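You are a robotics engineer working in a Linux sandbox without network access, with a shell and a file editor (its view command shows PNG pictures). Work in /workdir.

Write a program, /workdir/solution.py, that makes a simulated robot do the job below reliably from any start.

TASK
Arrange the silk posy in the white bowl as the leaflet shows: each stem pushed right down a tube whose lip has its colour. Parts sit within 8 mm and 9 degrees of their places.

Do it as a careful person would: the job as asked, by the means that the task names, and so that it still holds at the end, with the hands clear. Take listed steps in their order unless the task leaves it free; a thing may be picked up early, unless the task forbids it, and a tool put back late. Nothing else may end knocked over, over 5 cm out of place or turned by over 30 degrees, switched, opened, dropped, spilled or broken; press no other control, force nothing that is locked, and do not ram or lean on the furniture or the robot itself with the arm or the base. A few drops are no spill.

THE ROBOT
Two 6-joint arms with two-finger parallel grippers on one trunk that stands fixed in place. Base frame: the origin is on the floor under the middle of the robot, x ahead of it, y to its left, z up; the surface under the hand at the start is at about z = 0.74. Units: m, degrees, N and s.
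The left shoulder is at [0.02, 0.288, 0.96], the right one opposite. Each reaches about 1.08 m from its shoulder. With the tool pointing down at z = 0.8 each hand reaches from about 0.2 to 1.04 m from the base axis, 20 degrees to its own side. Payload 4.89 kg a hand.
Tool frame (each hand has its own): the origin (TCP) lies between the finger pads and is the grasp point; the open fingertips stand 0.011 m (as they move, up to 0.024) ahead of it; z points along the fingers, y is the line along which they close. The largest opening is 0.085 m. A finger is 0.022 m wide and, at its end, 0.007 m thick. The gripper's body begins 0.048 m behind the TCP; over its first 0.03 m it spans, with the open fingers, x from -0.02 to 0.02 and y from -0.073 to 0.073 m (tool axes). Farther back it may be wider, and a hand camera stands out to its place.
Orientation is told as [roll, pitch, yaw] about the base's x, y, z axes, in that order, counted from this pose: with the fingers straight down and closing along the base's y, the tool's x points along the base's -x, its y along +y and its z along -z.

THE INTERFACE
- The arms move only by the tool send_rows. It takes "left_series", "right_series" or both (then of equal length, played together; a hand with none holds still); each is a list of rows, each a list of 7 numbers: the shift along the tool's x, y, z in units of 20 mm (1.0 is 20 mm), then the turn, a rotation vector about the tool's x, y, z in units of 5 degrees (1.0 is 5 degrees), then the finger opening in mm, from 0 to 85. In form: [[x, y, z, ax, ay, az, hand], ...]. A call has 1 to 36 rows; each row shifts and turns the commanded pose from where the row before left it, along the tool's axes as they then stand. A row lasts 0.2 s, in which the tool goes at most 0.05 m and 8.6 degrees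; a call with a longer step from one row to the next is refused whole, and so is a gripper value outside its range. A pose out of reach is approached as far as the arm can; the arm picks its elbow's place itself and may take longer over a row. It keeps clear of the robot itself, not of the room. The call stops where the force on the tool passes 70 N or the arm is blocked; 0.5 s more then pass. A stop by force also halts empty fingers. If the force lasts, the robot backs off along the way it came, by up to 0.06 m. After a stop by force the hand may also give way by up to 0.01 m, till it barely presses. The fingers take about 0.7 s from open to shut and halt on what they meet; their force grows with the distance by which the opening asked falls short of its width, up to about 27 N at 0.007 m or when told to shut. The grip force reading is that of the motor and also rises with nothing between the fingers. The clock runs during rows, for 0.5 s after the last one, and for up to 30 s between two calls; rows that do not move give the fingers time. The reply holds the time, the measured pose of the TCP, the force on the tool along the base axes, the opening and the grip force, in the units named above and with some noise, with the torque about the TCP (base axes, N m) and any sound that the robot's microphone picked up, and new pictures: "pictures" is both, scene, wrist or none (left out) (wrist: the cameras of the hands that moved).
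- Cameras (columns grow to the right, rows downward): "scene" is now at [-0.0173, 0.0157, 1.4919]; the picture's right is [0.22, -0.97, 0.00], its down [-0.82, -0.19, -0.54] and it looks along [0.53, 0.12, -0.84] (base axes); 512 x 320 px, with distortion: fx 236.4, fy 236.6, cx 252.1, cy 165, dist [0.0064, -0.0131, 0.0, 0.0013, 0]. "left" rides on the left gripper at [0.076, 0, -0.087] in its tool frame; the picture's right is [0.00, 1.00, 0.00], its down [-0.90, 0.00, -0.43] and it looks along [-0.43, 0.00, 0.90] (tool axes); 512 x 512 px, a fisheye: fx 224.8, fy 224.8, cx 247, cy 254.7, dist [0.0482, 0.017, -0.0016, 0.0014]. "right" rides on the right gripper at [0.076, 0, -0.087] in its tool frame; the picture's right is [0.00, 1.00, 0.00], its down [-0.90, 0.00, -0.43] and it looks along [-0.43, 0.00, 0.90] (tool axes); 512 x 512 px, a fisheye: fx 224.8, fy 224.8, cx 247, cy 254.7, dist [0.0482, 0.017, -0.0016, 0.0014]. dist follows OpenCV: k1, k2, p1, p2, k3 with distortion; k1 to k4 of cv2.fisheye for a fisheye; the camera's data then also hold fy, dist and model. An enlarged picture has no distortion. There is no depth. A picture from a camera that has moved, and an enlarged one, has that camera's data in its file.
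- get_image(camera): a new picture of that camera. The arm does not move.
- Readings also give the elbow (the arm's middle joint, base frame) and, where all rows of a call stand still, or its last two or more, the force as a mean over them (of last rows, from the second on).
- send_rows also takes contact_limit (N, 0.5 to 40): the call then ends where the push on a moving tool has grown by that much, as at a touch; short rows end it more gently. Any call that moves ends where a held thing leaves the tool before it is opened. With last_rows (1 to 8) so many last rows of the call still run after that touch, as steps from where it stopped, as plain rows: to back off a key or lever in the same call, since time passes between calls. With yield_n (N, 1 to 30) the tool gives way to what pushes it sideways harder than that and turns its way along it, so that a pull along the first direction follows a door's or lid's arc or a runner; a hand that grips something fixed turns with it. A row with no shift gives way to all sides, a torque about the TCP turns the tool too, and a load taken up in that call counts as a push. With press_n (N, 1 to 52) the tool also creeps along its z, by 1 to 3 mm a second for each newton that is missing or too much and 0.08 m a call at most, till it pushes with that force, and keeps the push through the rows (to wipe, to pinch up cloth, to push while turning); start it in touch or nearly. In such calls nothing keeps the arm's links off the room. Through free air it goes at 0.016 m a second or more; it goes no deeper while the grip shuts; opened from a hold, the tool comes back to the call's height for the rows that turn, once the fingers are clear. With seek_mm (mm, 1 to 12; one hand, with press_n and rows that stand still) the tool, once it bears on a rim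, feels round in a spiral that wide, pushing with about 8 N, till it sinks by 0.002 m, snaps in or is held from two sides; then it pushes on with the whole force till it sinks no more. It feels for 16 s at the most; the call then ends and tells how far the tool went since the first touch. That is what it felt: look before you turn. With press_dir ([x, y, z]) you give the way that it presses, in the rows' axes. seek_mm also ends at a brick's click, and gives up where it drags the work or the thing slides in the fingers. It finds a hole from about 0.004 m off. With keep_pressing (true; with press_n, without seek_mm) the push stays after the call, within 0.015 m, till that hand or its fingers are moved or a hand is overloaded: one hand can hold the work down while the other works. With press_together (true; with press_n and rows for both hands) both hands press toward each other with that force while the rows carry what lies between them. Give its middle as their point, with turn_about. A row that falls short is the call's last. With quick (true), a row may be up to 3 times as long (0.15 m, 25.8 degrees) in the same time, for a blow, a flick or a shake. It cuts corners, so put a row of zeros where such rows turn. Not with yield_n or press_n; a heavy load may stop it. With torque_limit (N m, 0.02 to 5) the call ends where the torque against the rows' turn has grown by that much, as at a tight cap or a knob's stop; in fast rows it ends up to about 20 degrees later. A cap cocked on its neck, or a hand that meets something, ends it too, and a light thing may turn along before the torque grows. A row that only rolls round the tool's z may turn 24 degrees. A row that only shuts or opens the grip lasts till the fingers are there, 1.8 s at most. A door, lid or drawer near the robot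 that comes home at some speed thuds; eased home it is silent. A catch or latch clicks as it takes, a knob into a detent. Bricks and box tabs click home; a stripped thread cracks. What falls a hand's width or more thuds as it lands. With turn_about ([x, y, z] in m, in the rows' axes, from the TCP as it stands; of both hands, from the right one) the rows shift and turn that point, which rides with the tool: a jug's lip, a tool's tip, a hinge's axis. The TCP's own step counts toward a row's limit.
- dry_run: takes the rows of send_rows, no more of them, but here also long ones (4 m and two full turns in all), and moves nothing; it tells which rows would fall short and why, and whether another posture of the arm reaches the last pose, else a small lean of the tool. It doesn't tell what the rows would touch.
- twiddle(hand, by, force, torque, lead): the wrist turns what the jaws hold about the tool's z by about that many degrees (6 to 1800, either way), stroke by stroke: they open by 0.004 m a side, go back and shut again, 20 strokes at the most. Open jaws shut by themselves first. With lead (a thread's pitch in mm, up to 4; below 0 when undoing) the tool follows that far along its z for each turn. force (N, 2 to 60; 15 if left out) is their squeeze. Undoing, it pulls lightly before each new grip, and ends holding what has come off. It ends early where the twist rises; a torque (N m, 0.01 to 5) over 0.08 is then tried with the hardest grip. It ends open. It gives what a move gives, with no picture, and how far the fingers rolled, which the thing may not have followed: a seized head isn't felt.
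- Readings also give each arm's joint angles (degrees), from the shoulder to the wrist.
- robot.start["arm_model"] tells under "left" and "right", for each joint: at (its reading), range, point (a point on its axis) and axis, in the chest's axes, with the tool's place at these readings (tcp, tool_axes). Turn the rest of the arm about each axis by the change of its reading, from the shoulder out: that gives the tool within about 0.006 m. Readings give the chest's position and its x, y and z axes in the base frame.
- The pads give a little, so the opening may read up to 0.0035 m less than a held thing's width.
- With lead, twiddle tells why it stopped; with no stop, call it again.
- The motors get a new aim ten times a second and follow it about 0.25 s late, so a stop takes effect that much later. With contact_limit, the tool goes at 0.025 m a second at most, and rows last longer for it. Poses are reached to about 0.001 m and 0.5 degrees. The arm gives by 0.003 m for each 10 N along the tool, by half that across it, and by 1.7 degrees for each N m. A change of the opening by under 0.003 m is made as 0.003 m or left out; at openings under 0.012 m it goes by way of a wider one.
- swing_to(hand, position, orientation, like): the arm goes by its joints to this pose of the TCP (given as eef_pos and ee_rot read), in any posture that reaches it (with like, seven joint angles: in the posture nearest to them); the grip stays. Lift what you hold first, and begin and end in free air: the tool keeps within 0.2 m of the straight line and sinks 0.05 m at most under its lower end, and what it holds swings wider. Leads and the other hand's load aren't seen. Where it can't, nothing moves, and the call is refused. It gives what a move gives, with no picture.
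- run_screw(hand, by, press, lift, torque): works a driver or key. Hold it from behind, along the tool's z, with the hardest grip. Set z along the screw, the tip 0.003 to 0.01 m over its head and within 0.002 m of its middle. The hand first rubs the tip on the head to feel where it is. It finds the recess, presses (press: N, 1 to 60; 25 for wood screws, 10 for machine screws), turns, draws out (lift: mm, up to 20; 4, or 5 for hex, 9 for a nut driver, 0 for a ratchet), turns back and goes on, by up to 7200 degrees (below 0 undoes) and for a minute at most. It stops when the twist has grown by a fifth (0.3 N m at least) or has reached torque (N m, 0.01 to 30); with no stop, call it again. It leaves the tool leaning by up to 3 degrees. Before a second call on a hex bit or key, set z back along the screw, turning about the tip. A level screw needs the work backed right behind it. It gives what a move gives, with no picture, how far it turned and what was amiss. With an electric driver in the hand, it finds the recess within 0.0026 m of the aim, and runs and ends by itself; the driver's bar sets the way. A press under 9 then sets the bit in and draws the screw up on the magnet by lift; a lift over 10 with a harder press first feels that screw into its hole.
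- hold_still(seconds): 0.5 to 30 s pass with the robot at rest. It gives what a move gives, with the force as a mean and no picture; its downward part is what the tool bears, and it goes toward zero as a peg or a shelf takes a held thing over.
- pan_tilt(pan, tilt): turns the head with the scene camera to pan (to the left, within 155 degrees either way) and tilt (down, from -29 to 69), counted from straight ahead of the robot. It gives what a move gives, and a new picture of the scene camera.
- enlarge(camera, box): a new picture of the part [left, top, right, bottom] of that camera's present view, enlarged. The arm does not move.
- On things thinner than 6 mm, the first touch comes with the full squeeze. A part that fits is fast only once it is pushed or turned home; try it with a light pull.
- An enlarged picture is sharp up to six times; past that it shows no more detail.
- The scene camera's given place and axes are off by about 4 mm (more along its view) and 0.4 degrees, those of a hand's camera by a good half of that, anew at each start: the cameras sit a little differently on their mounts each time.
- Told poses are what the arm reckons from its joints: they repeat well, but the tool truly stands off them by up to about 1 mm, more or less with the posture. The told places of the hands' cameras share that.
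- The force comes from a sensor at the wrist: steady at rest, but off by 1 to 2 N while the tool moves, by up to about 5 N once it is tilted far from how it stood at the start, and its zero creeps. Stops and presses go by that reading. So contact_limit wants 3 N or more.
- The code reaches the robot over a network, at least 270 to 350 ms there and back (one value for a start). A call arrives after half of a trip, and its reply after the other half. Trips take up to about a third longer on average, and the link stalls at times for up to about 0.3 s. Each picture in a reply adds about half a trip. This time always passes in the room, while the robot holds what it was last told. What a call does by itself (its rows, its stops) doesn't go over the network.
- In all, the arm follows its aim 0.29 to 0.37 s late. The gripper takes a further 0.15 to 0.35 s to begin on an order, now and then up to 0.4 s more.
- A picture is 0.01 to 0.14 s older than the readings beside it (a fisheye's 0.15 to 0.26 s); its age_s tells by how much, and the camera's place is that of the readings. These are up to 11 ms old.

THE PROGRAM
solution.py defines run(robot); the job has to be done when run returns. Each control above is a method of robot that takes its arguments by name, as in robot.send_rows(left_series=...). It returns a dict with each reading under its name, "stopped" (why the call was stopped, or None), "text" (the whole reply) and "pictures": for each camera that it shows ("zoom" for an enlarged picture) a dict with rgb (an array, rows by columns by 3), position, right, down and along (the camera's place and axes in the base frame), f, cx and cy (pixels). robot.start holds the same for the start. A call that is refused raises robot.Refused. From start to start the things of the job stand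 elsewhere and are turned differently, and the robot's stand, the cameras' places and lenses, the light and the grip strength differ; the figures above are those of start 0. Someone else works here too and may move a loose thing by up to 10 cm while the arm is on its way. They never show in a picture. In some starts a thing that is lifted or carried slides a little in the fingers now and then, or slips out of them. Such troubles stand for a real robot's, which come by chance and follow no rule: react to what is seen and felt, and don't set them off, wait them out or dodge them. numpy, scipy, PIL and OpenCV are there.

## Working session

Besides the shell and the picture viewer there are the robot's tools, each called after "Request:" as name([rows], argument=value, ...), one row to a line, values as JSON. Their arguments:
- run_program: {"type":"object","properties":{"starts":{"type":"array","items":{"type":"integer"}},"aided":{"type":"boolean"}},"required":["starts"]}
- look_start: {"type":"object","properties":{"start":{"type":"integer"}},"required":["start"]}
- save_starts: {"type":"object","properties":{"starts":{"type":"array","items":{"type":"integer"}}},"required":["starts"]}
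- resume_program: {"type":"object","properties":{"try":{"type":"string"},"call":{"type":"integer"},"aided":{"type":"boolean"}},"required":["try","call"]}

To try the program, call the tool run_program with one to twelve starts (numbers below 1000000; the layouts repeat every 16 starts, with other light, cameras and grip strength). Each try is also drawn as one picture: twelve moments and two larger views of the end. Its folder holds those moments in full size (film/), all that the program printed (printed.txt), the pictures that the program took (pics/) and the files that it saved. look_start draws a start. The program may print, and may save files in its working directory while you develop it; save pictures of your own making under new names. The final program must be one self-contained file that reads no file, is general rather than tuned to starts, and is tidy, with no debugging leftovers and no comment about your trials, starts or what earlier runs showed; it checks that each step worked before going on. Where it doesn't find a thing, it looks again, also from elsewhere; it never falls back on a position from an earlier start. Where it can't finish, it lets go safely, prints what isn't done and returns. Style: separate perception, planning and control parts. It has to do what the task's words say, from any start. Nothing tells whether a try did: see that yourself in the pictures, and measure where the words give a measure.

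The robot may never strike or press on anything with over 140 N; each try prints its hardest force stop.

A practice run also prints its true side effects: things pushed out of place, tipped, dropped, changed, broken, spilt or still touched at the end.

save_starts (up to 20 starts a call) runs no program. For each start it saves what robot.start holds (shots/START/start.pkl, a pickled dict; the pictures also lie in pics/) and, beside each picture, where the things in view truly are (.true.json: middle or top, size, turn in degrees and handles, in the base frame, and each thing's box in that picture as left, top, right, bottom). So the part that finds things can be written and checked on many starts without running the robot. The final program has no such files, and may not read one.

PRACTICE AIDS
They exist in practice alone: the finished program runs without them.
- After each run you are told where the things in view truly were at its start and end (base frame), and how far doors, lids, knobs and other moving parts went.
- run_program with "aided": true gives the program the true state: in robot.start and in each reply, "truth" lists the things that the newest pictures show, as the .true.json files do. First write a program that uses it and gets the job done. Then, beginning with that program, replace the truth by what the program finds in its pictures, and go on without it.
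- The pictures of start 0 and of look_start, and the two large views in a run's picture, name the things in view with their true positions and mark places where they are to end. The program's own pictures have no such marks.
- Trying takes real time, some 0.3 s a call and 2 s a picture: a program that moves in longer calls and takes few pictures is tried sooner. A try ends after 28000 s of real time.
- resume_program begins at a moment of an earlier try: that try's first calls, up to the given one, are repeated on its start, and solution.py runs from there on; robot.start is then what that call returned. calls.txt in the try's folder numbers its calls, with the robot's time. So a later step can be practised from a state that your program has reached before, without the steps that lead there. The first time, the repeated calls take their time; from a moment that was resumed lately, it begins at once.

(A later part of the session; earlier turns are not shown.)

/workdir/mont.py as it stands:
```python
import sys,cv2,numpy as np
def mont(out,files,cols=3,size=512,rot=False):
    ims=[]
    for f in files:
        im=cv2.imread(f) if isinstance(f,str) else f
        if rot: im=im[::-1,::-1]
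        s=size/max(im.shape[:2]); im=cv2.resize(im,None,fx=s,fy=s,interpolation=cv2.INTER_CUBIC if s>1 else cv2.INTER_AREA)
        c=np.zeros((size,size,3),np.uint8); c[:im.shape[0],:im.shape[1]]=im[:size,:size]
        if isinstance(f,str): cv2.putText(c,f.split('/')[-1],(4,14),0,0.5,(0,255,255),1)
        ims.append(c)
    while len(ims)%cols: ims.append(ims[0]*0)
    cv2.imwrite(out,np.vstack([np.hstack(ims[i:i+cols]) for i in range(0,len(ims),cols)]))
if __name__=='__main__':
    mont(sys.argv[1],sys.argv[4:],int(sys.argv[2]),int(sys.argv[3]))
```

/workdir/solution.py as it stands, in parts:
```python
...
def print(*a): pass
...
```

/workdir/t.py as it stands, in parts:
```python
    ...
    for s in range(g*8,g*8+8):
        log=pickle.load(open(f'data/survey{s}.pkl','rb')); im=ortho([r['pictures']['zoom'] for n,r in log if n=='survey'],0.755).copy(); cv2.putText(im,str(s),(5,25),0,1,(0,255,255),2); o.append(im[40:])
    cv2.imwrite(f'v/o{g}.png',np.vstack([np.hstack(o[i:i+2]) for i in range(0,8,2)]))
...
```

View /workdir/v/o0.png

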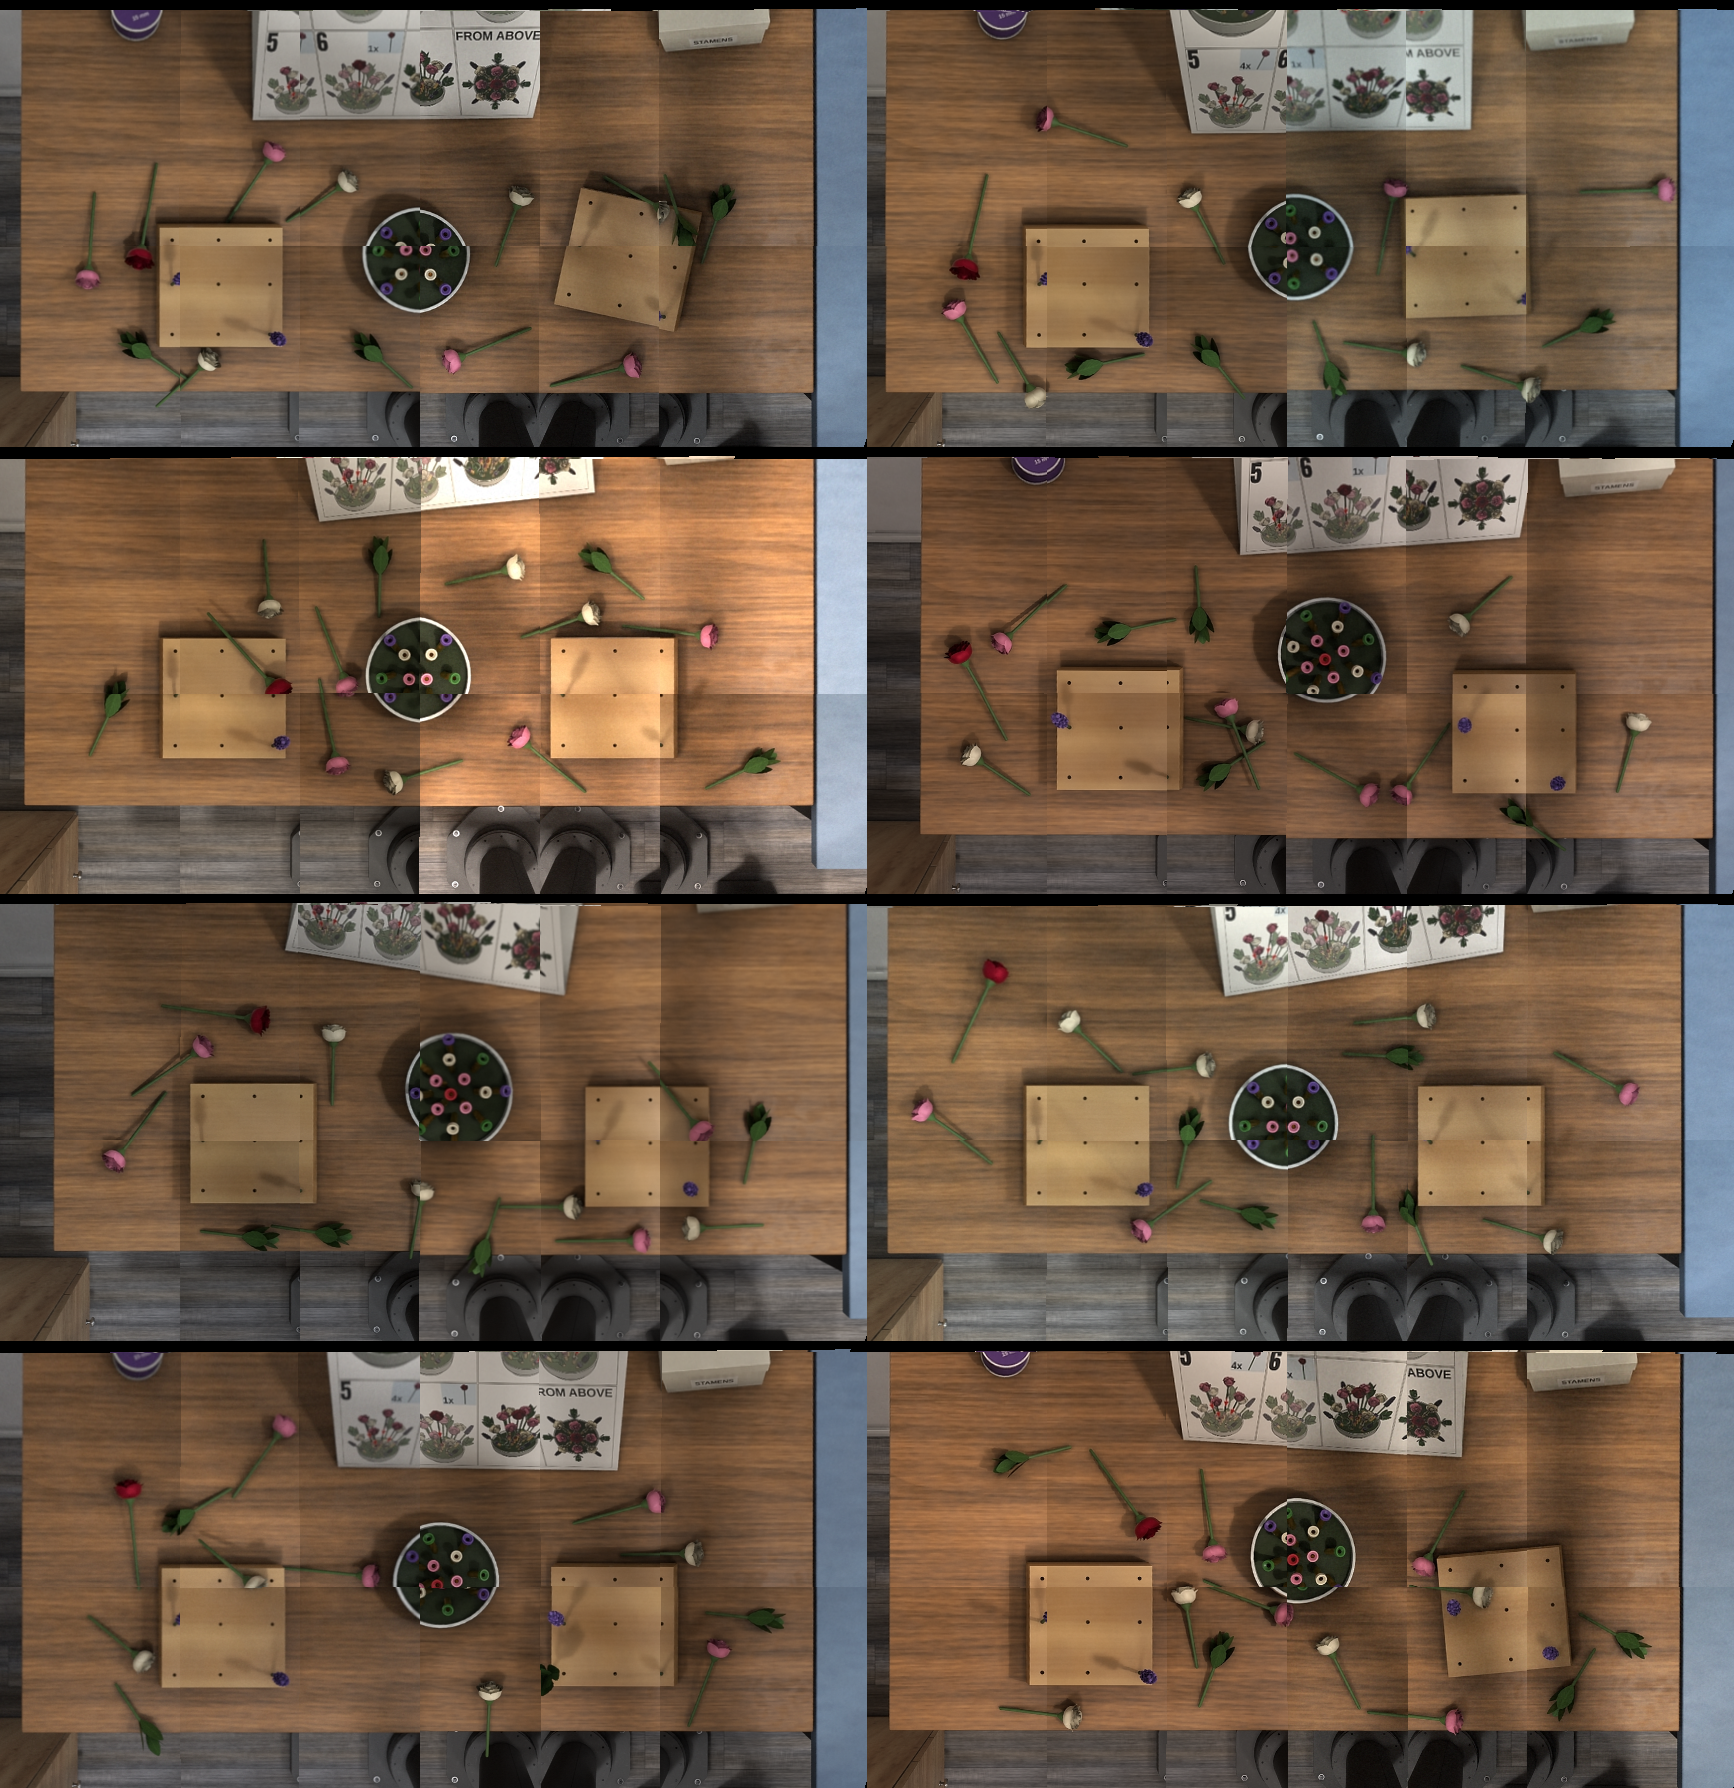

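View /workdir/v/o1.png

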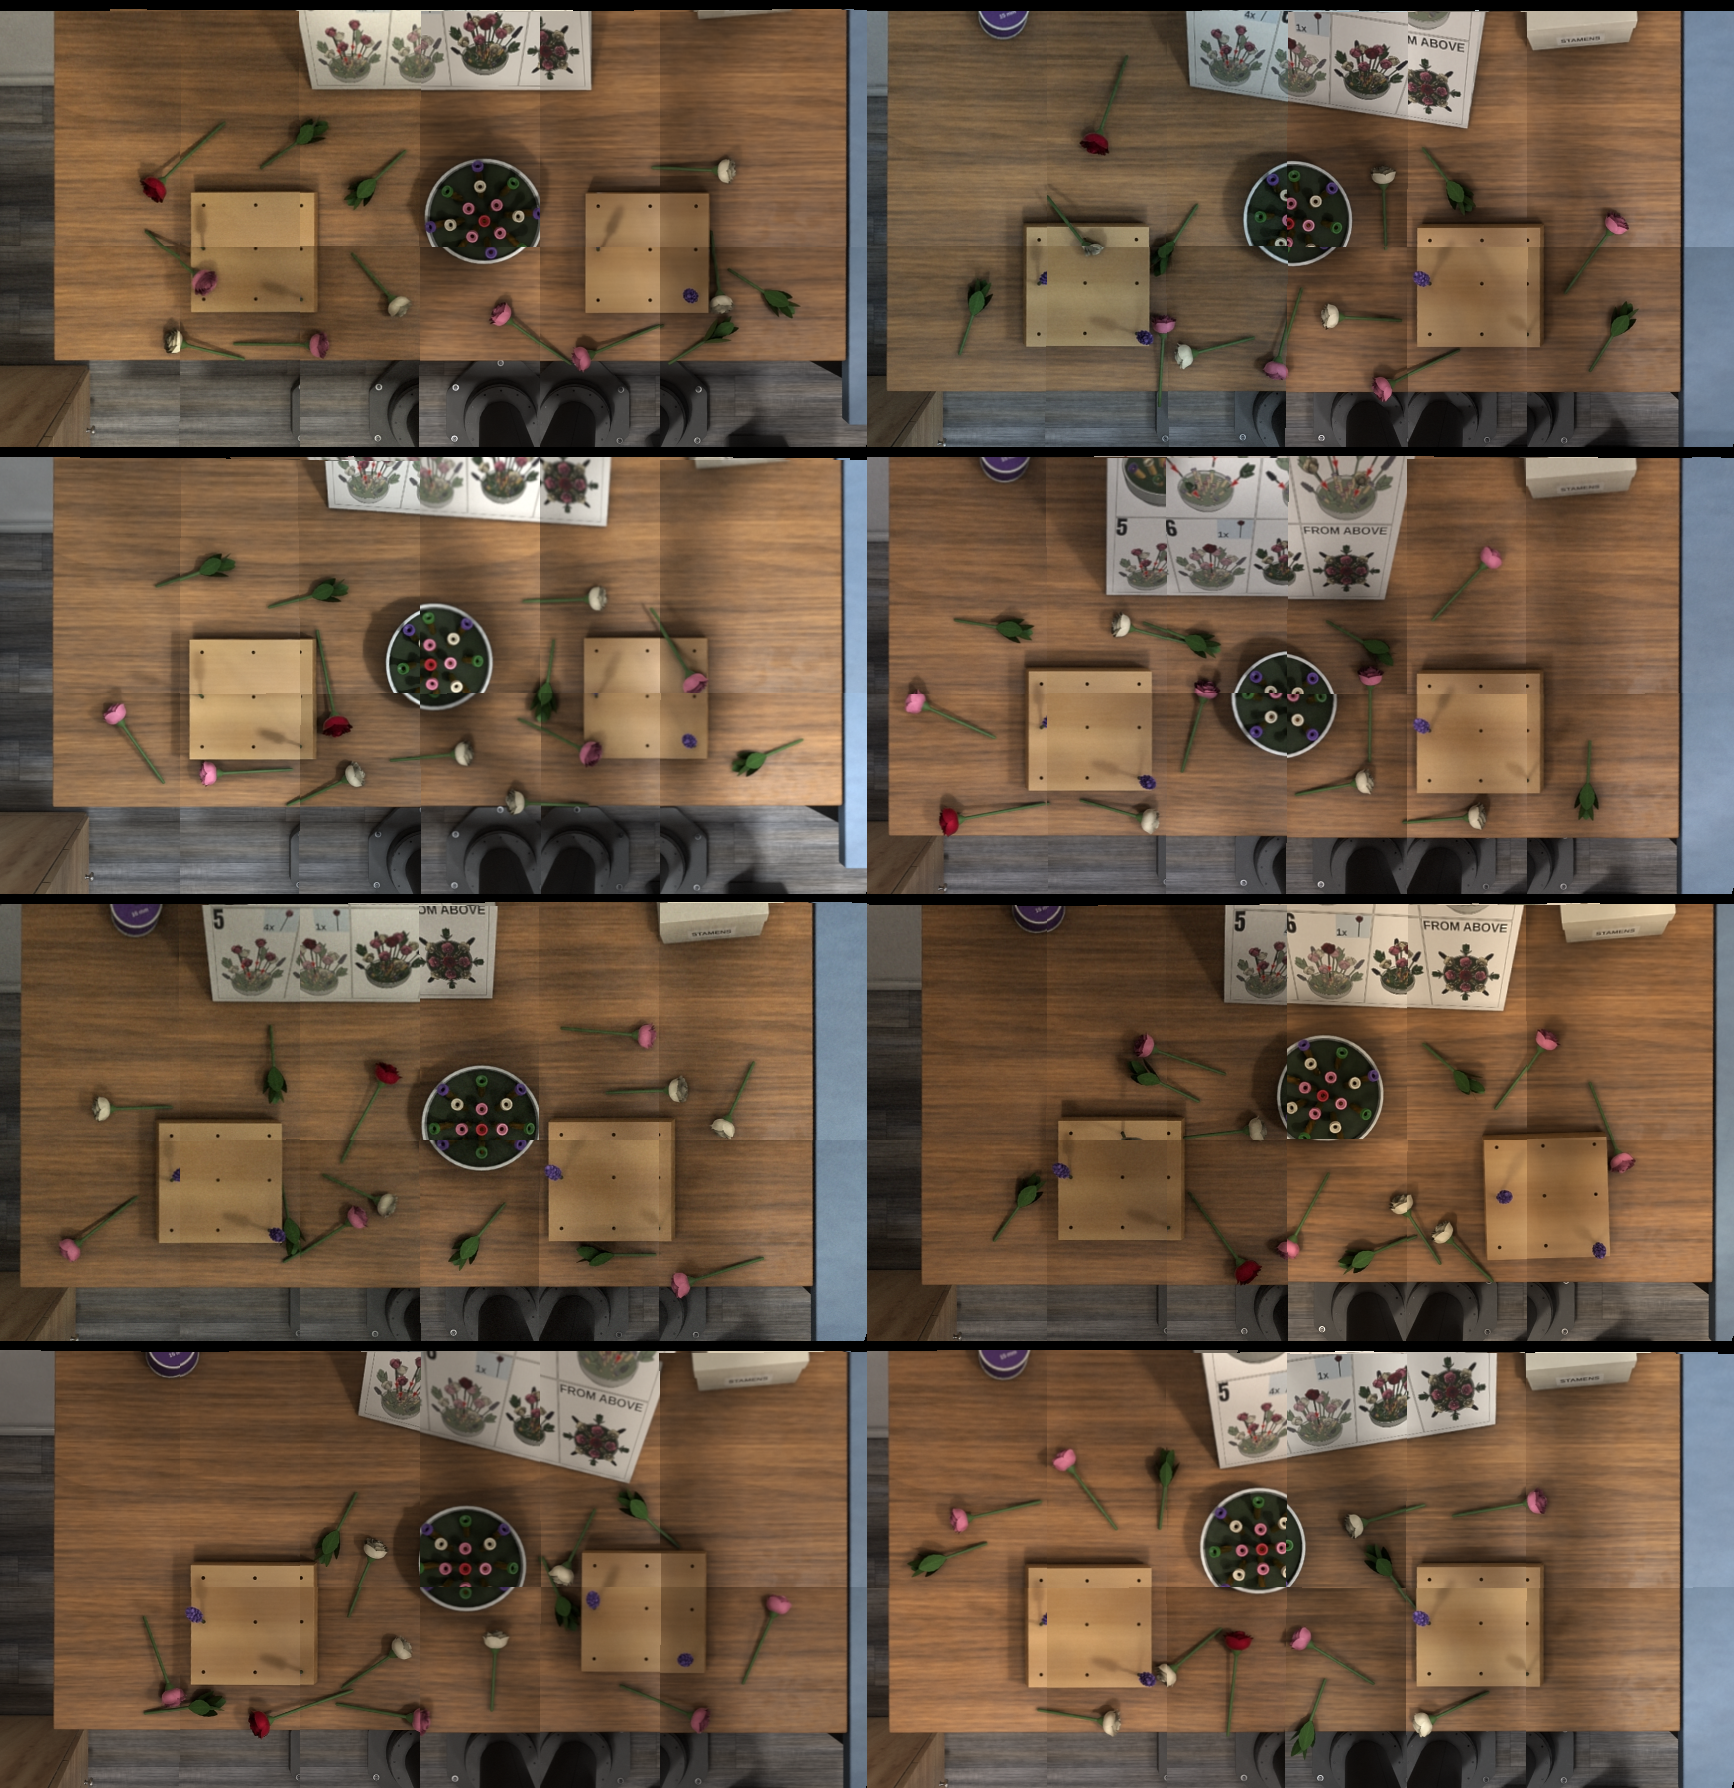

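View /workdir/start0/pics/000_scene.png

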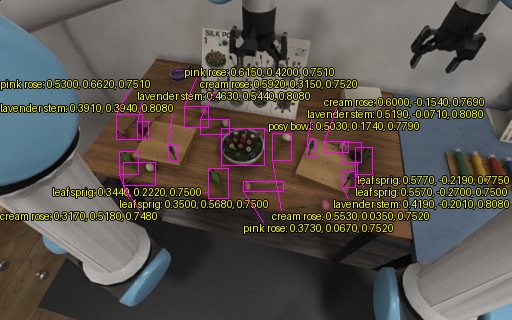

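```bash
cd /workdir && cat > t2.py <<'E'
from base import *
from mont import mont
ims=[]
for s,k in ((0,1),(0,4),(2,3),(9,11),(14,3),(13,7),(7,2),(4,12),(6,1)):
    log=pickle.load(open(f'data/survey{s}.pkl','rb')); ims.append(log[k][1]['pictures']['zoom']['rgb'][...,::-1].copy()); cv2.putText(ims[-1],f'{s},{k}',(4,14),0,0.5,(0,255,255),1)
mont('v/a.png',ims,3,512)
print({k:v for k,v in log[0][1]['pictures']['zoom'].items() if k!='rgb'}); print([n for n,r in log]); print(log[0][1]['truth'])
E
python3 t2.py
```

```text
{'position': array([ 0.4203, -0.281 ,  1.1475]), 'right': array([-7.0e-04,  1.0e+00,  3.8e-03]), 'down': array([ 0.9025, -0.001 ,  0.4307]), 'along': array([ 0.4307,  0.0036, -0.9025]), 'f': 314.2, 'cx': 255.8, 'cy': 470.8, 'age_s': 0.213}
['survey', 'survey', 'survey', 'survey', 'survey', 'survey', 'calib', 'calib', 'calib', 'calib', 'survey', 'survey', 'survey', 'survey', 'survey', 'survey', 'calib', 'calib', 'calib', 'calib']
[{'name': 'posy bowl', 'centre': [0.536, 0.135, 0.779], 'size': [0.162, 0.162, 0.078], 'yaw': 12.0, 'tilt': 0, 'foot_top_z': [0.74, 0.818]}, {'name': 'leaf sprig', 'centre': [0.325, 0.593, 0.748], 'size': [0.037, 0.038, 0.122], 'yaw': -77.0, 'tilt': 82, 'foot_top_z': [0.716, 0.78]}, {'name': 'leaf sprig', 'centre': [0.392, -0.027, 0.801], 'size': [0.037, 0.038, 0.122], 'yaw': 57.0, 'tilt': 5, 'foot_top_z': [0.738, 0.865]}, {'name': 'leaf sprig', 'centre': [0.636, 0.503, 0.75], 'size': [0.037, 0.038, 0.122], 'yaw': -152.0, 'tilt': 81, 'foot_top_z': [0.715, 0.785]}, {'name': 'leaf sprig', 'centre': [0.479, -0.316, 0.75], 'size': [0.037, 0.038, 0.122], 'yaw': -13.0, 'tilt': 81, 'foot_top_z': [0.715, 0.785]}, {'name': 'lavender stem', 'centre': [0.391, 0.394, 0.808], 'size': [0.016, 0.015, 0.119], 'yaw': -90.0, 'tilt': 1, 'foot_top_z':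 [0.748, 0.867]}, {'name': 'lavender stem', 'centre': [0.392, -0.195, 0.808], 'size': [0.016, 0.015, 0.119], 'yaw': 0.0, 'tilt': 1, 'foot_top_z': [0.748, 0.867]}, {'name': 'lavender stem', 'centre': [0.463, 0.544, 0.808], 'size': [0.016, 0.015, 0.119], 'yaw': 90.0, 'tilt': 1, 'foot_top_z': [0.748, 0.867]}, {'name': 'lavender stem', 'centre': [0.462, -0.047, 0.808], 'size': [0.016, 0.015, 0.119], 'yaw': 180.0, 'tilt': 1, 'foot_top_z': [0.748, 0.867]}, {'name': 'cream rose', 'centre': [0.441, 0.623, 0.752], 'size': [0.04, 0.04, 0.125], 'yaw': -40.0, 'tilt': 81, 'foot_top_z': [0.722, 0.781]}, {'name': 'cream rose', 'centre': [0.569, -0.193, 0.752], 'size': [0.04, 0.04, 0.125], 'yaw': 2.0, 'tilt': 81, 'foot_top_z': [0.722, 0.781]}, {'name': 'cream rose', 'centre': [0.557, 0.456, 0.774], 'size': [0.04, 0.04, 0.125], 'yaw': -42.0, 'tilt': 70, 'foot_top_z': [0.73, 0.819]}, {'name': 'cream rose', 'centre': [0.317, 0.067, 0.747], 'size': [0.04, 0.04, 0.125], 'yaw': 88.0, 'tilt': 76, 'foot_top_z': [0.713, 0.781]}, {'name': 'pink rose', 'centre': [0.542, 0.303, 0.751], 'size': [0.04, 0.04, 0.145], 'yaw': -6.0, 'tilt': 83, 'foot_top_z': [0.718, 0.785]}, {'name': 'pink rose', 'centre': [0.374, -0.256, 0.752], 'size': [0.04, 0.04, 0.145], 'yaw': 69.0, 'tilt': 82, 'foot_top_z': [0.722, 0.781]}, {'name': 'pink rose', 'centre': [0.713, 0.41, 0.751], 'size': [0.04, 0.04, 0.145], 'yaw': 52.0, 'tilt': 83, 'foot_top_z': [0.718, 0.785]}]
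```

View /workdir/v/a.png

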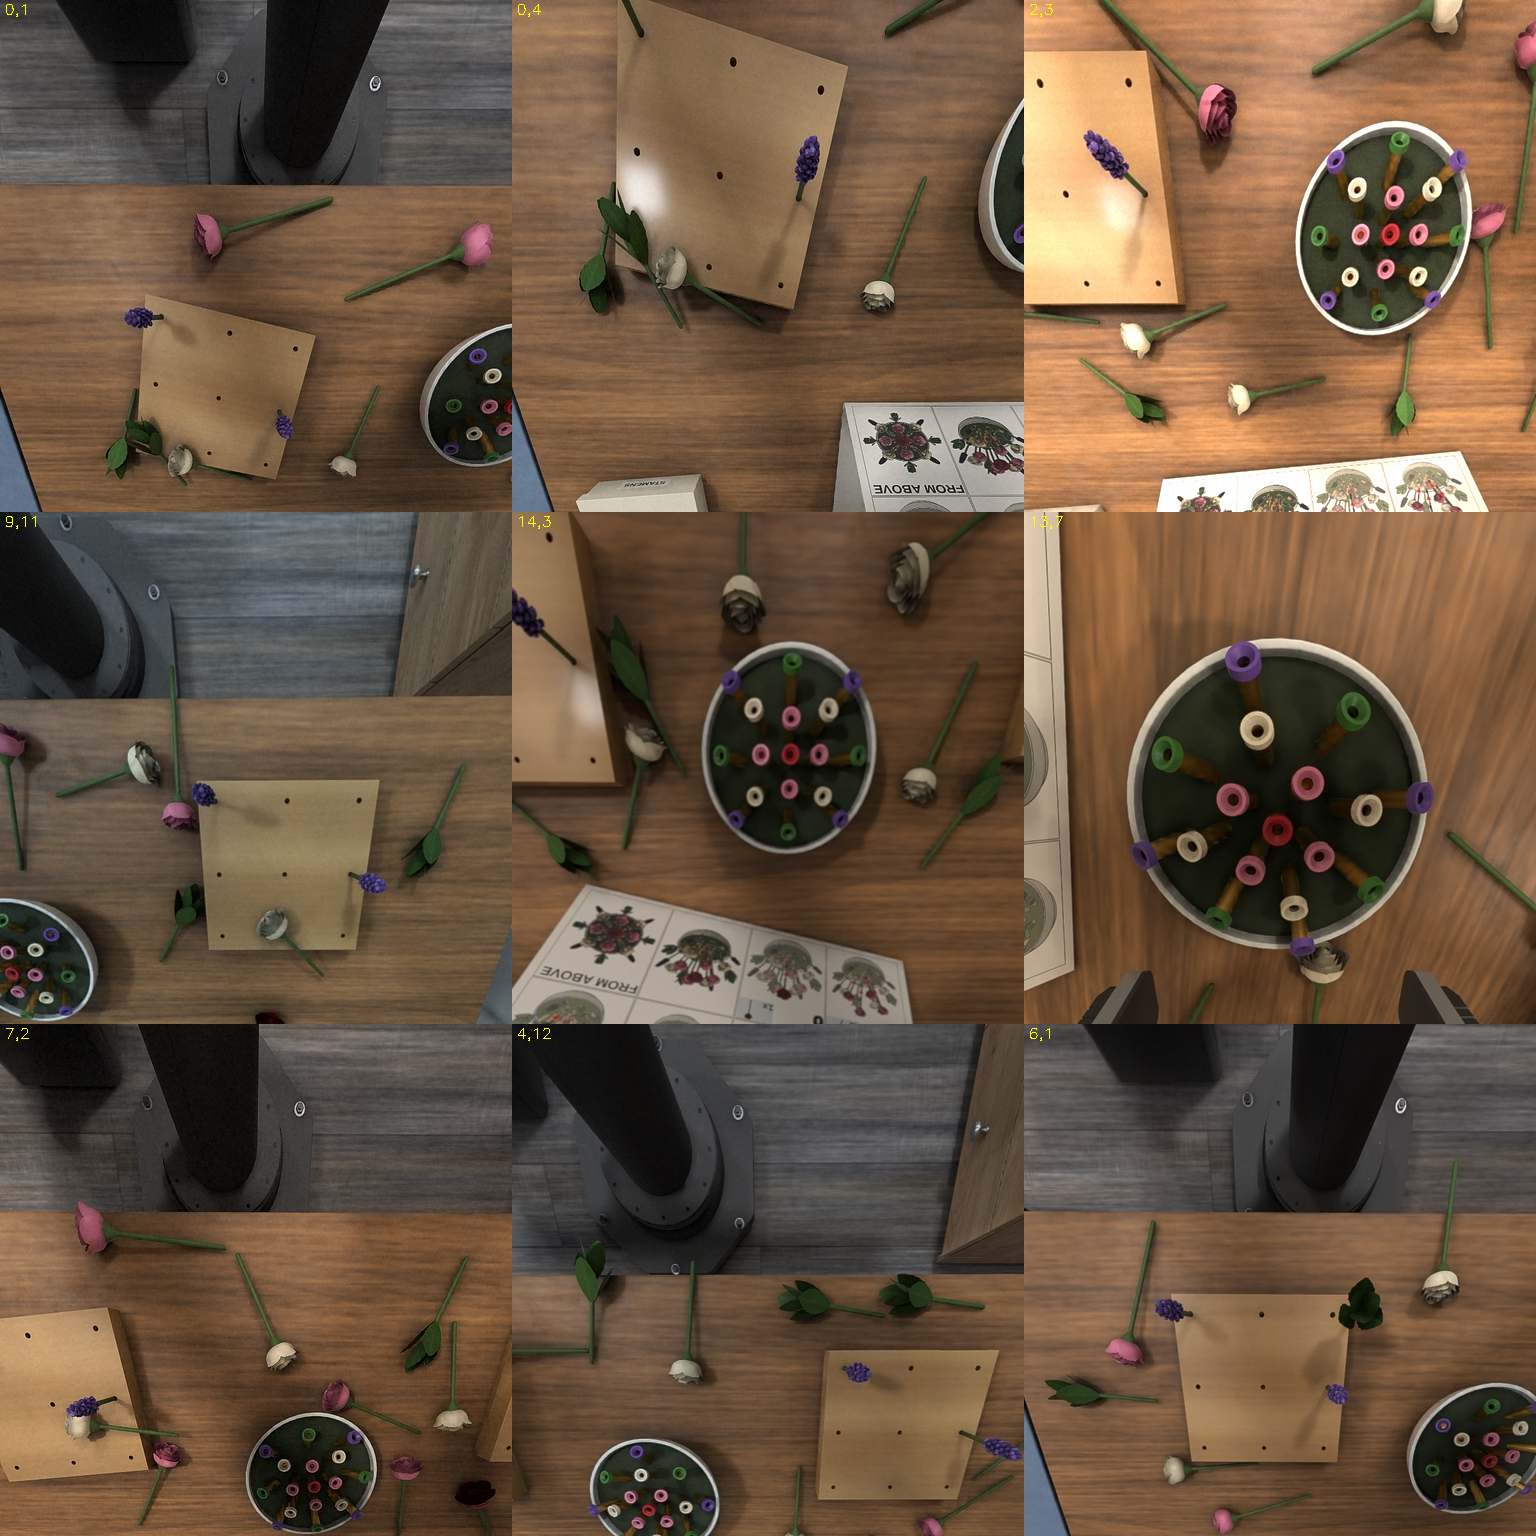

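```bash
cd /workdir && cat > t2.py <<'E'
from base import *
def proj(d,P):
    c=(P-d['position'])@np.array([d['right'],d['down'],d['along']]).T
    return np.stack([c[...,0]/c[...,2]*d['f']+d['cx'],c[...,1]/c[...,2]*d['f']+d['cy']],-1)
X,Y=np.meshgrid(np.arange(.36,.72,.004),np.arange(-.38,.68,.004)); P=np.stack([X.ravel(),Y.ravel(),X.ravel()*0+.74],-1)
for s in range(16):
    log=pickle.load(open(f'data/survey{s}.pkl','rb'))
    for side in ('right','left'):
        o=[];w=[]
        for n,r in log:
            if r['side']!=side: continue
            d=r['pictures']['zoom']; uv=np.round(proj(d,P)).astype(int); ok=((uv>=0)&(uv<512)).all(1)
            im=cv2.GaussianBlur(d['rgb'].astype('f4'),(0,0),1)+2
            c=im[uv[ok,1],uv[ok,0]]
            o.append([np.median(np.log(c[:,0]/c[:,1])),np.median(np.log(c[:,2]/c[:,1])),np.median(c[:,1])])
            if n=='calib':
                B=np.array(r['truth'][0]['centre']); th=np.arange(0,6.28,.05); best=None
                cs=np.array([im[tuple(np.clip(np.round(proj(d,np.stack([B[0]+rr*np.cos(th),B[1]+rr*np.sin(th),th*0+.79],-1))).astype(int),0,511).T[::-1])] for rr in np.arange(.074,.086,.001)])
                c=cs[cs[...,2].argmax(0),np.arange(len(th))]; w.append([np.median(np.log(c[:,0]/c[:,1])),np.median(np.log(c[:,2]/c[:,1])),np.median(c[:,1])])
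        o=np.array(o); w=np.array(w)
        print(s,side[0],'table',o.mean(0).round(2),'sd',o.std(0).round(3),'rim',w.mean(0).round(2),'diff',(o.mean(0)-w.mean(0))[:2].round(2))
E
python3 t2.py
```

```text
0 r table [ 0.28 -0.34 80.55] sd [0.008 0.012 7.493] rim [ 0.0000e+00 -3.0000e-02  1.5205e+02] diff [ 0.28 -0.31]
0 l table [ 0.27 -0.33 85.87] sd [0.008 0.019 6.509] rim [-1.0000e-02 -2.0000e-02  1.8878e+02] diff [ 0.28 -0.31]
1 r table [ 0.2  -0.3  87.28] sd [8.0000e-03 1.5000e-02 1.1519e+01] rim [-7.0000e-02  0.0000e+00  1.6415e+02] diff [ 0.27 -0.31]
1 l table [ 0.29 -0.36 81.34] sd [6.000e-03 1.800e-02 9.033e+00] rim [ 0.0000e+00 -3.0000e-02  1.7891e+02] diff [ 0.29 -0.33]
2 r table [  0.35  -0.39 119.55] sd [1.0000e-02 1.3000e-02 1.6694e+01] rim [ 7.0000e-02 -8.0000e-02  2.0425e+02] diff [ 0.28 -0.31]
2 l table [ 0.32 -0.4  86.84] sd [ 0.012  0.019 10.489] rim [ 4.0000e-02 -8.0000e-02  1.8623e+02] diff [ 0.28 -0.33]
3 r table [ 0.32 -0.35 74.76] sd [1.0000e-02 1.6000e-02 1.0788e+01] rim [ 4.0000e-02 -3.0000e-02  1.4828e+02] diff [ 0.28 -0.32]
3 l table [ 0.34 -0.37 75.17] sd [6.000e-03 1.800e-02 7.143e+00] rim [ 5.0000e-02 -4.0000e-02  1.6567e+02] diff [ 0.29 -0.33]
4 r table [ 0.3  -0.36 82.03] sd [1.0000e-02 1.4000e-02 1.0839e+01] rim [ 2.0000e-02 -5.0000e-02  1.5214e+02] diff [ 0.28 -0.32]
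4 l table [ 0.27 -0.33 76.31] sd [8.000e-03 2.100e-02 8.401e+00] rim [-2.0000e-02 -1.0000e-02  1.5977e+02] diff [ 0.29 -0.32]
5 r table [ 0.26 -0.33 88.05] sd [7.0000e-03 1.3000e-02 1.2368e+01] rim [-1.0000e-02 -2.0000e-02  1.6314e+02] diff [ 0.27 -0.31]
5 l table [ 0.24 -0.34 97.42] sd [8.0000e-03 1.9000e-02 1.0773e+01] rim [-3.0000e-02 -3.0000e-02  2.0327e+02] diff [ 0.27 -0.31]
6 r table [ 0.31 -0.36 73.46] sd [0.009 0.015 7.377] rim [ 2.0000e-02 -4.0000e-02  1.3931e+02] diff [ 0.28 -0.32]
6 l table [ 0.28 -0.32 81.28] sd [7.000e-03 1.800e-02 7.181e+00] rim [-1.0000e-02 -0.0000e+00  1.7662e+02] diff [ 0.28 -0.31]
7 r table [ 0.33 -0.4  78.36] sd [1.0000e-02 1.5000e-02 1.2681e+01] rim [ 5.0000e-02 -8.0000e-02  1.4178e+02] diff [ 0.28 -0.32]
7 l table [ 0.35 -0.39 85.31] sd [7.0000e-03 1.8000e-02 1.2725e+01] rim [ 6.000e-02 -7.000e-02  1.946e+02] diff [ 0.29 -0.32]
8 r table [ 0.3  -0.38 80.01] sd [0.013 0.017 9.168] rim [ 2.0000e-02 -5.0000e-02  1.6237e+02] diff [ 0.28 -0.32]
8 l table [ 0.3  -0.42 87.83] sd [1.0000e-02 1.9000e-02 1.1853e+01] rim [ 1.0000e-02 -8.0000e-02  1.7042e+02] diff [ 0.28 -0.33]
9 r table [ 0.3  -0.35 80.3 ] sd [9.0000e-03 1.5000e-02 1.1358e+01] rim [ 2.0000e-02 -3.0000e-02  1.4412e+02] diff [ 0.28 -0.32]
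9 l table [ 0.18 -0.28 83.99] sd [7.000e-03 1.800e-02 9.743e+00] rim [-9.0000e-02  3.0000e-02  1.8204e+02] diff [ 0.27 -0.31]
10 r table [ 0.26 -0.33 95.91] sd [1.0000e-02 1.5000e-02 1.5466e+01] rim [-1.0000e-02 -2.0000e-02  1.6477e+02] diff [ 0.27 -0.3 ]
10 l table [ 0.24 -0.31 98.51] sd [8.000e-03 1.900e-02 1.657e+01] rim [-3.0000e-02 -1.0000e-02  2.0544e+02] diff [ 0.27 -0.31]
11 r table [ 0.31 -0.35 83.67] sd [1.100e-02 1.400e-02 1.157e+01] rim [ 3.000e-02 -4.000e-02  1.593e+02] diff [ 0.28 -0.31]
11 l table [ 0.26 -0.3  87.86] sd [1.0000e-02 2.0000e-02 1.1085e+01] rim [ -0.     0.   187.18] diff [ 0.27 -0.3 ]
12 r table [ 0.29 -0.4  78.72] sd [1.0000e-02 1.4000e-02 1.1082e+01] rim [ 1.0000e-02 -7.0000e-02  1.6104e+02] diff [ 0.28 -0.33]
12 l table [ 0.28 -0.42 76.3 ] sd [8.00e-03 1.70e-02 8.49e+00] rim [-1.0000e-02 -8.0000e-02  1.6736e+02] diff [ 0.28 -0.34]
13 r table [ 0.35 -0.45 83.58] sd [9.0e-03 1.9e-02 9.8e+00] rim [ 7.0000e-02 -1.2000e-01  1.6142e+02] diff [ 0.28 -0.33]
13 l table [ 0.34 -0.44 66.19] sd [0.006 0.017 5.634] rim [ 4.0000e-02 -8.0000e-02  1.4161e+02] diff [ 0.3  -0.36]
14 r table [ 0.32 -0.39 72.36] sd [ 0.012  0.019 10.731] rim [ 3.0000e-02 -6.0000e-02  1.4806e+02] diff [ 0.28 -0.33]
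14 l table [ 0.32 -0.39 76.98] sd [8.000e-03 1.800e-02 8.865e+00] rim [ 3.000e-02 -6.000e-02  1.698e+02] diff [ 0.29 -0.33]
15 r table [ 0.29 -0.36 87.63] sd [8.0000e-03 1.3000e-02 1.4636e+01] rim [ 1.0000e-02 -4.0000e-02  1.7587e+02] diff [ 0.28 -0.32]
15 l table [ 0.32 -0.38 92.75] sd [0.01  0.021 8.226] rim [ 5.0000e-02 -6.0000e-02  2.0426e+02] diff [ 0.28 -0.31]
```

```bash
cd /workdir && cat > t2.py <<'E'
from base import *
def proj(d,P):
    c=(P-d['position'])@np.array([d['right'],d['down'],d['along']]).T
    return np.stack([c[...,0]/c[...,2]*d['f']+d['cx'],c[...,1]/c[...,2]*d['f']+d['cy']],-1)
X,Y=np.meshgrid(np.arange(.36,.72,.004),np.arange(-.38,.68,.004)); P=np.stack([X.ravel(),Y.ravel(),X.ravel()*0+.74],-1)
N=760
H=np.zeros((2,N,N)); C=np.zeros((2,N,N,3))
for s in range(16):
    log=pickle.load(open(f'data/survey{s}.pkl','rb'))
    for n,r in log:
        d=r['pictures']['zoom']; uv=np.round(proj(d,P)).astype(int); ok=((uv>=0)&(uv<512)).all(1)
        im=cv2.GaussianBlur(d['rgb'].astype('f4'),(0,0),0.8)+4
        c=im[uv[ok,1],uv[ok,0]]
        a0,b0=np.median(np.log(c[:,0]/c[:,1])),np.median(np.log(c[:,2]/c[:,1]))
        a=np.log(im[...,0]/im[...,1])-a0+.28; b=np.log(im[...,2]/im[...,1])-b0-.32
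        i=np.clip(((1.0-b)/2.4*N).astype(int),0,N-1); j=np.clip(((a+.8)/2.4*N).astype(int),0,N-1)
        k=int(n=='calib')
        np.add.at(H[k],(i,j),1); np.add.at(C[k],(i,j),d['rgb'])
o=[]
for k in range(2):
    h=np.log1p(H[k]); im=(C[k]/np.maximum(H[k],1)[...,None])[...,::-1]; im=im/np.maximum(im.max(2,keepdims=True),1)*255*np.clip(h/6,0,1)[...,None]
    im=im.astype('u1').copy()
    for t in np.arange(-.8,1.6,.2):
        j=int((t+.8)/2.4*N); cv2.line(im,(j,0),(j,N),(60,60,60)); cv2.putText(im,f'{t:.1f}',(j+2,N-5),0,.4,(255,255,255))
    for t in np.arange(-1.2,1.0,.2):
        i=int((1-t)/2.4*N); cv2.line(im,(0,i),(N,i),(60,60,60)); cv2.putText(im,f'{t:.1f}',(2,i-2),0,.4,(255,255,255))
    o.append(im)
cv2.imwrite('v/a.png',np.hstack(o))
E
python3 t2.py
```

```text
(no output)
```

View /workdir/v/a.png

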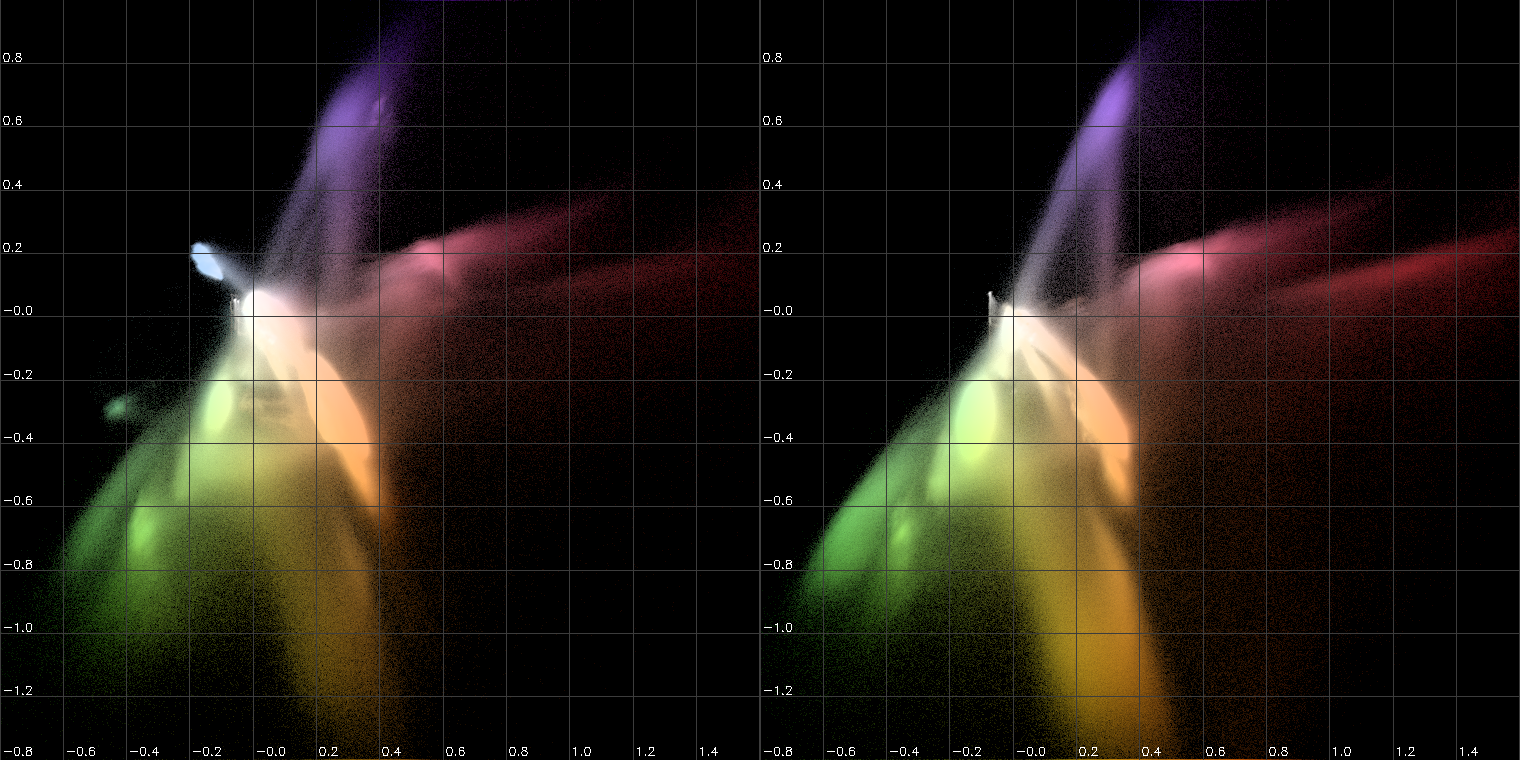

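```bash
cd /workdir && cat > t2.py <<'E'
from base import *
from mont import mont
ims=[]
for s in (11,14):
    st=pickle.load(open(f'shots/{s}/start.pkl','rb'))
    for c in ('scene','left','right'):
        im=np.zeros((512,512,3),'u1'); r=st['pictures'][c]['rgb'][...,::-1]; im[:r.shape[0]]=r; ims.append(im)
for s,k in ((11,3),(11,15),(11,9)):
    log=pickle.load(open(f'data/survey{s}.pkl','rb')); ims.append(log[k][1]['pictures']['zoom']['rgb'][...,::-1].copy())
mont('v/a.png',ims,3,512)
E
python3 t2.py; ls runs/005_start0/pics | head -80
```

```text
097_zoom.json
097_zoom.png
102_zoom.json
102_zoom.png
107_zoom.json
107_zoom.png
110_zoom.json
110_zoom.png
117_zoom.json
117_zoom.png
121_right.json
121_right.png
121_scene.json
121_scene.png
122_zoom.json
122_zoom.png
129_zoom.json
129_zoom.png
131_right.json
131_right.png
131_scene.json
131_scene.png
132_zoom.json
132_zoom.png
138_zoom.json
138_zoom.png
140_zoom.json
140_zoom.png
142_zoom.json
142_zoom.png
144_zoom.json
144_zoom.png
147_zoom.json
147_zoom.png
148_left.json
148_left.png
150_zoom.json
150_zoom.png
```

View /workdir/v/a.png

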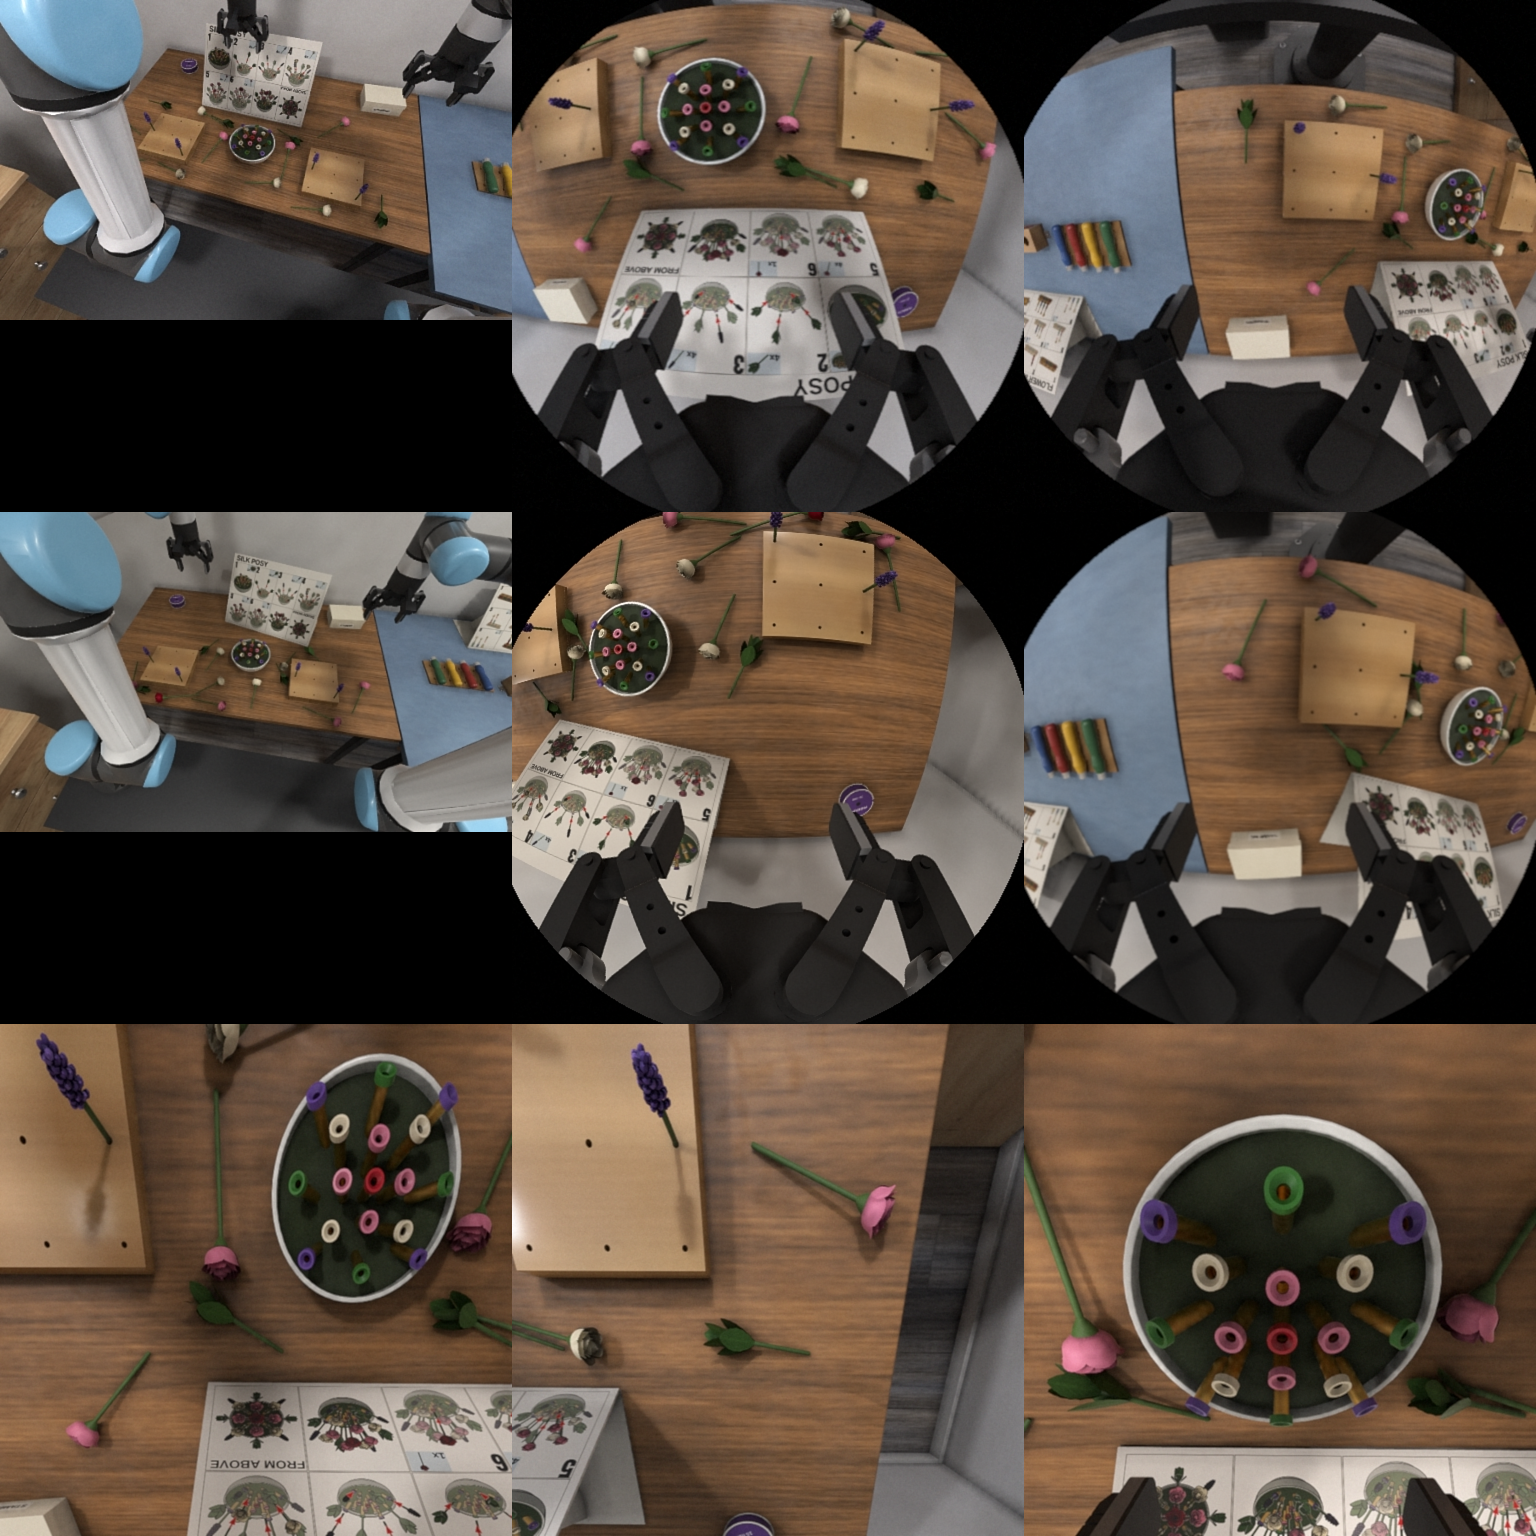

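```bash
cd /workdir && cat > t2.py <<'E'
from base import *
from mont import mont
ims=[]
for s in (11,14,1):
    st=pickle.load(open(f'shots/{s}/start.pkl','rb')); d=st['pictures']['scene']
    ims.append(cv2.resize(d['rgb'][:150,190:350,::-1],None,fx=4,fy=4,interpolation=cv2.INTER_CUBIC))
cv2.imwrite('v/a.png',np.hstack(ims))
import json,glob
o=[]
for f in ('097','102','107','110','117','122','138','140','142','144','147','150'):
    o.append(f'runs/005_start0/pics/{f}_zoom.png')
mont('v/b.png',o,4,400)
E
python3 t2.py
```

```text
(no output)
```

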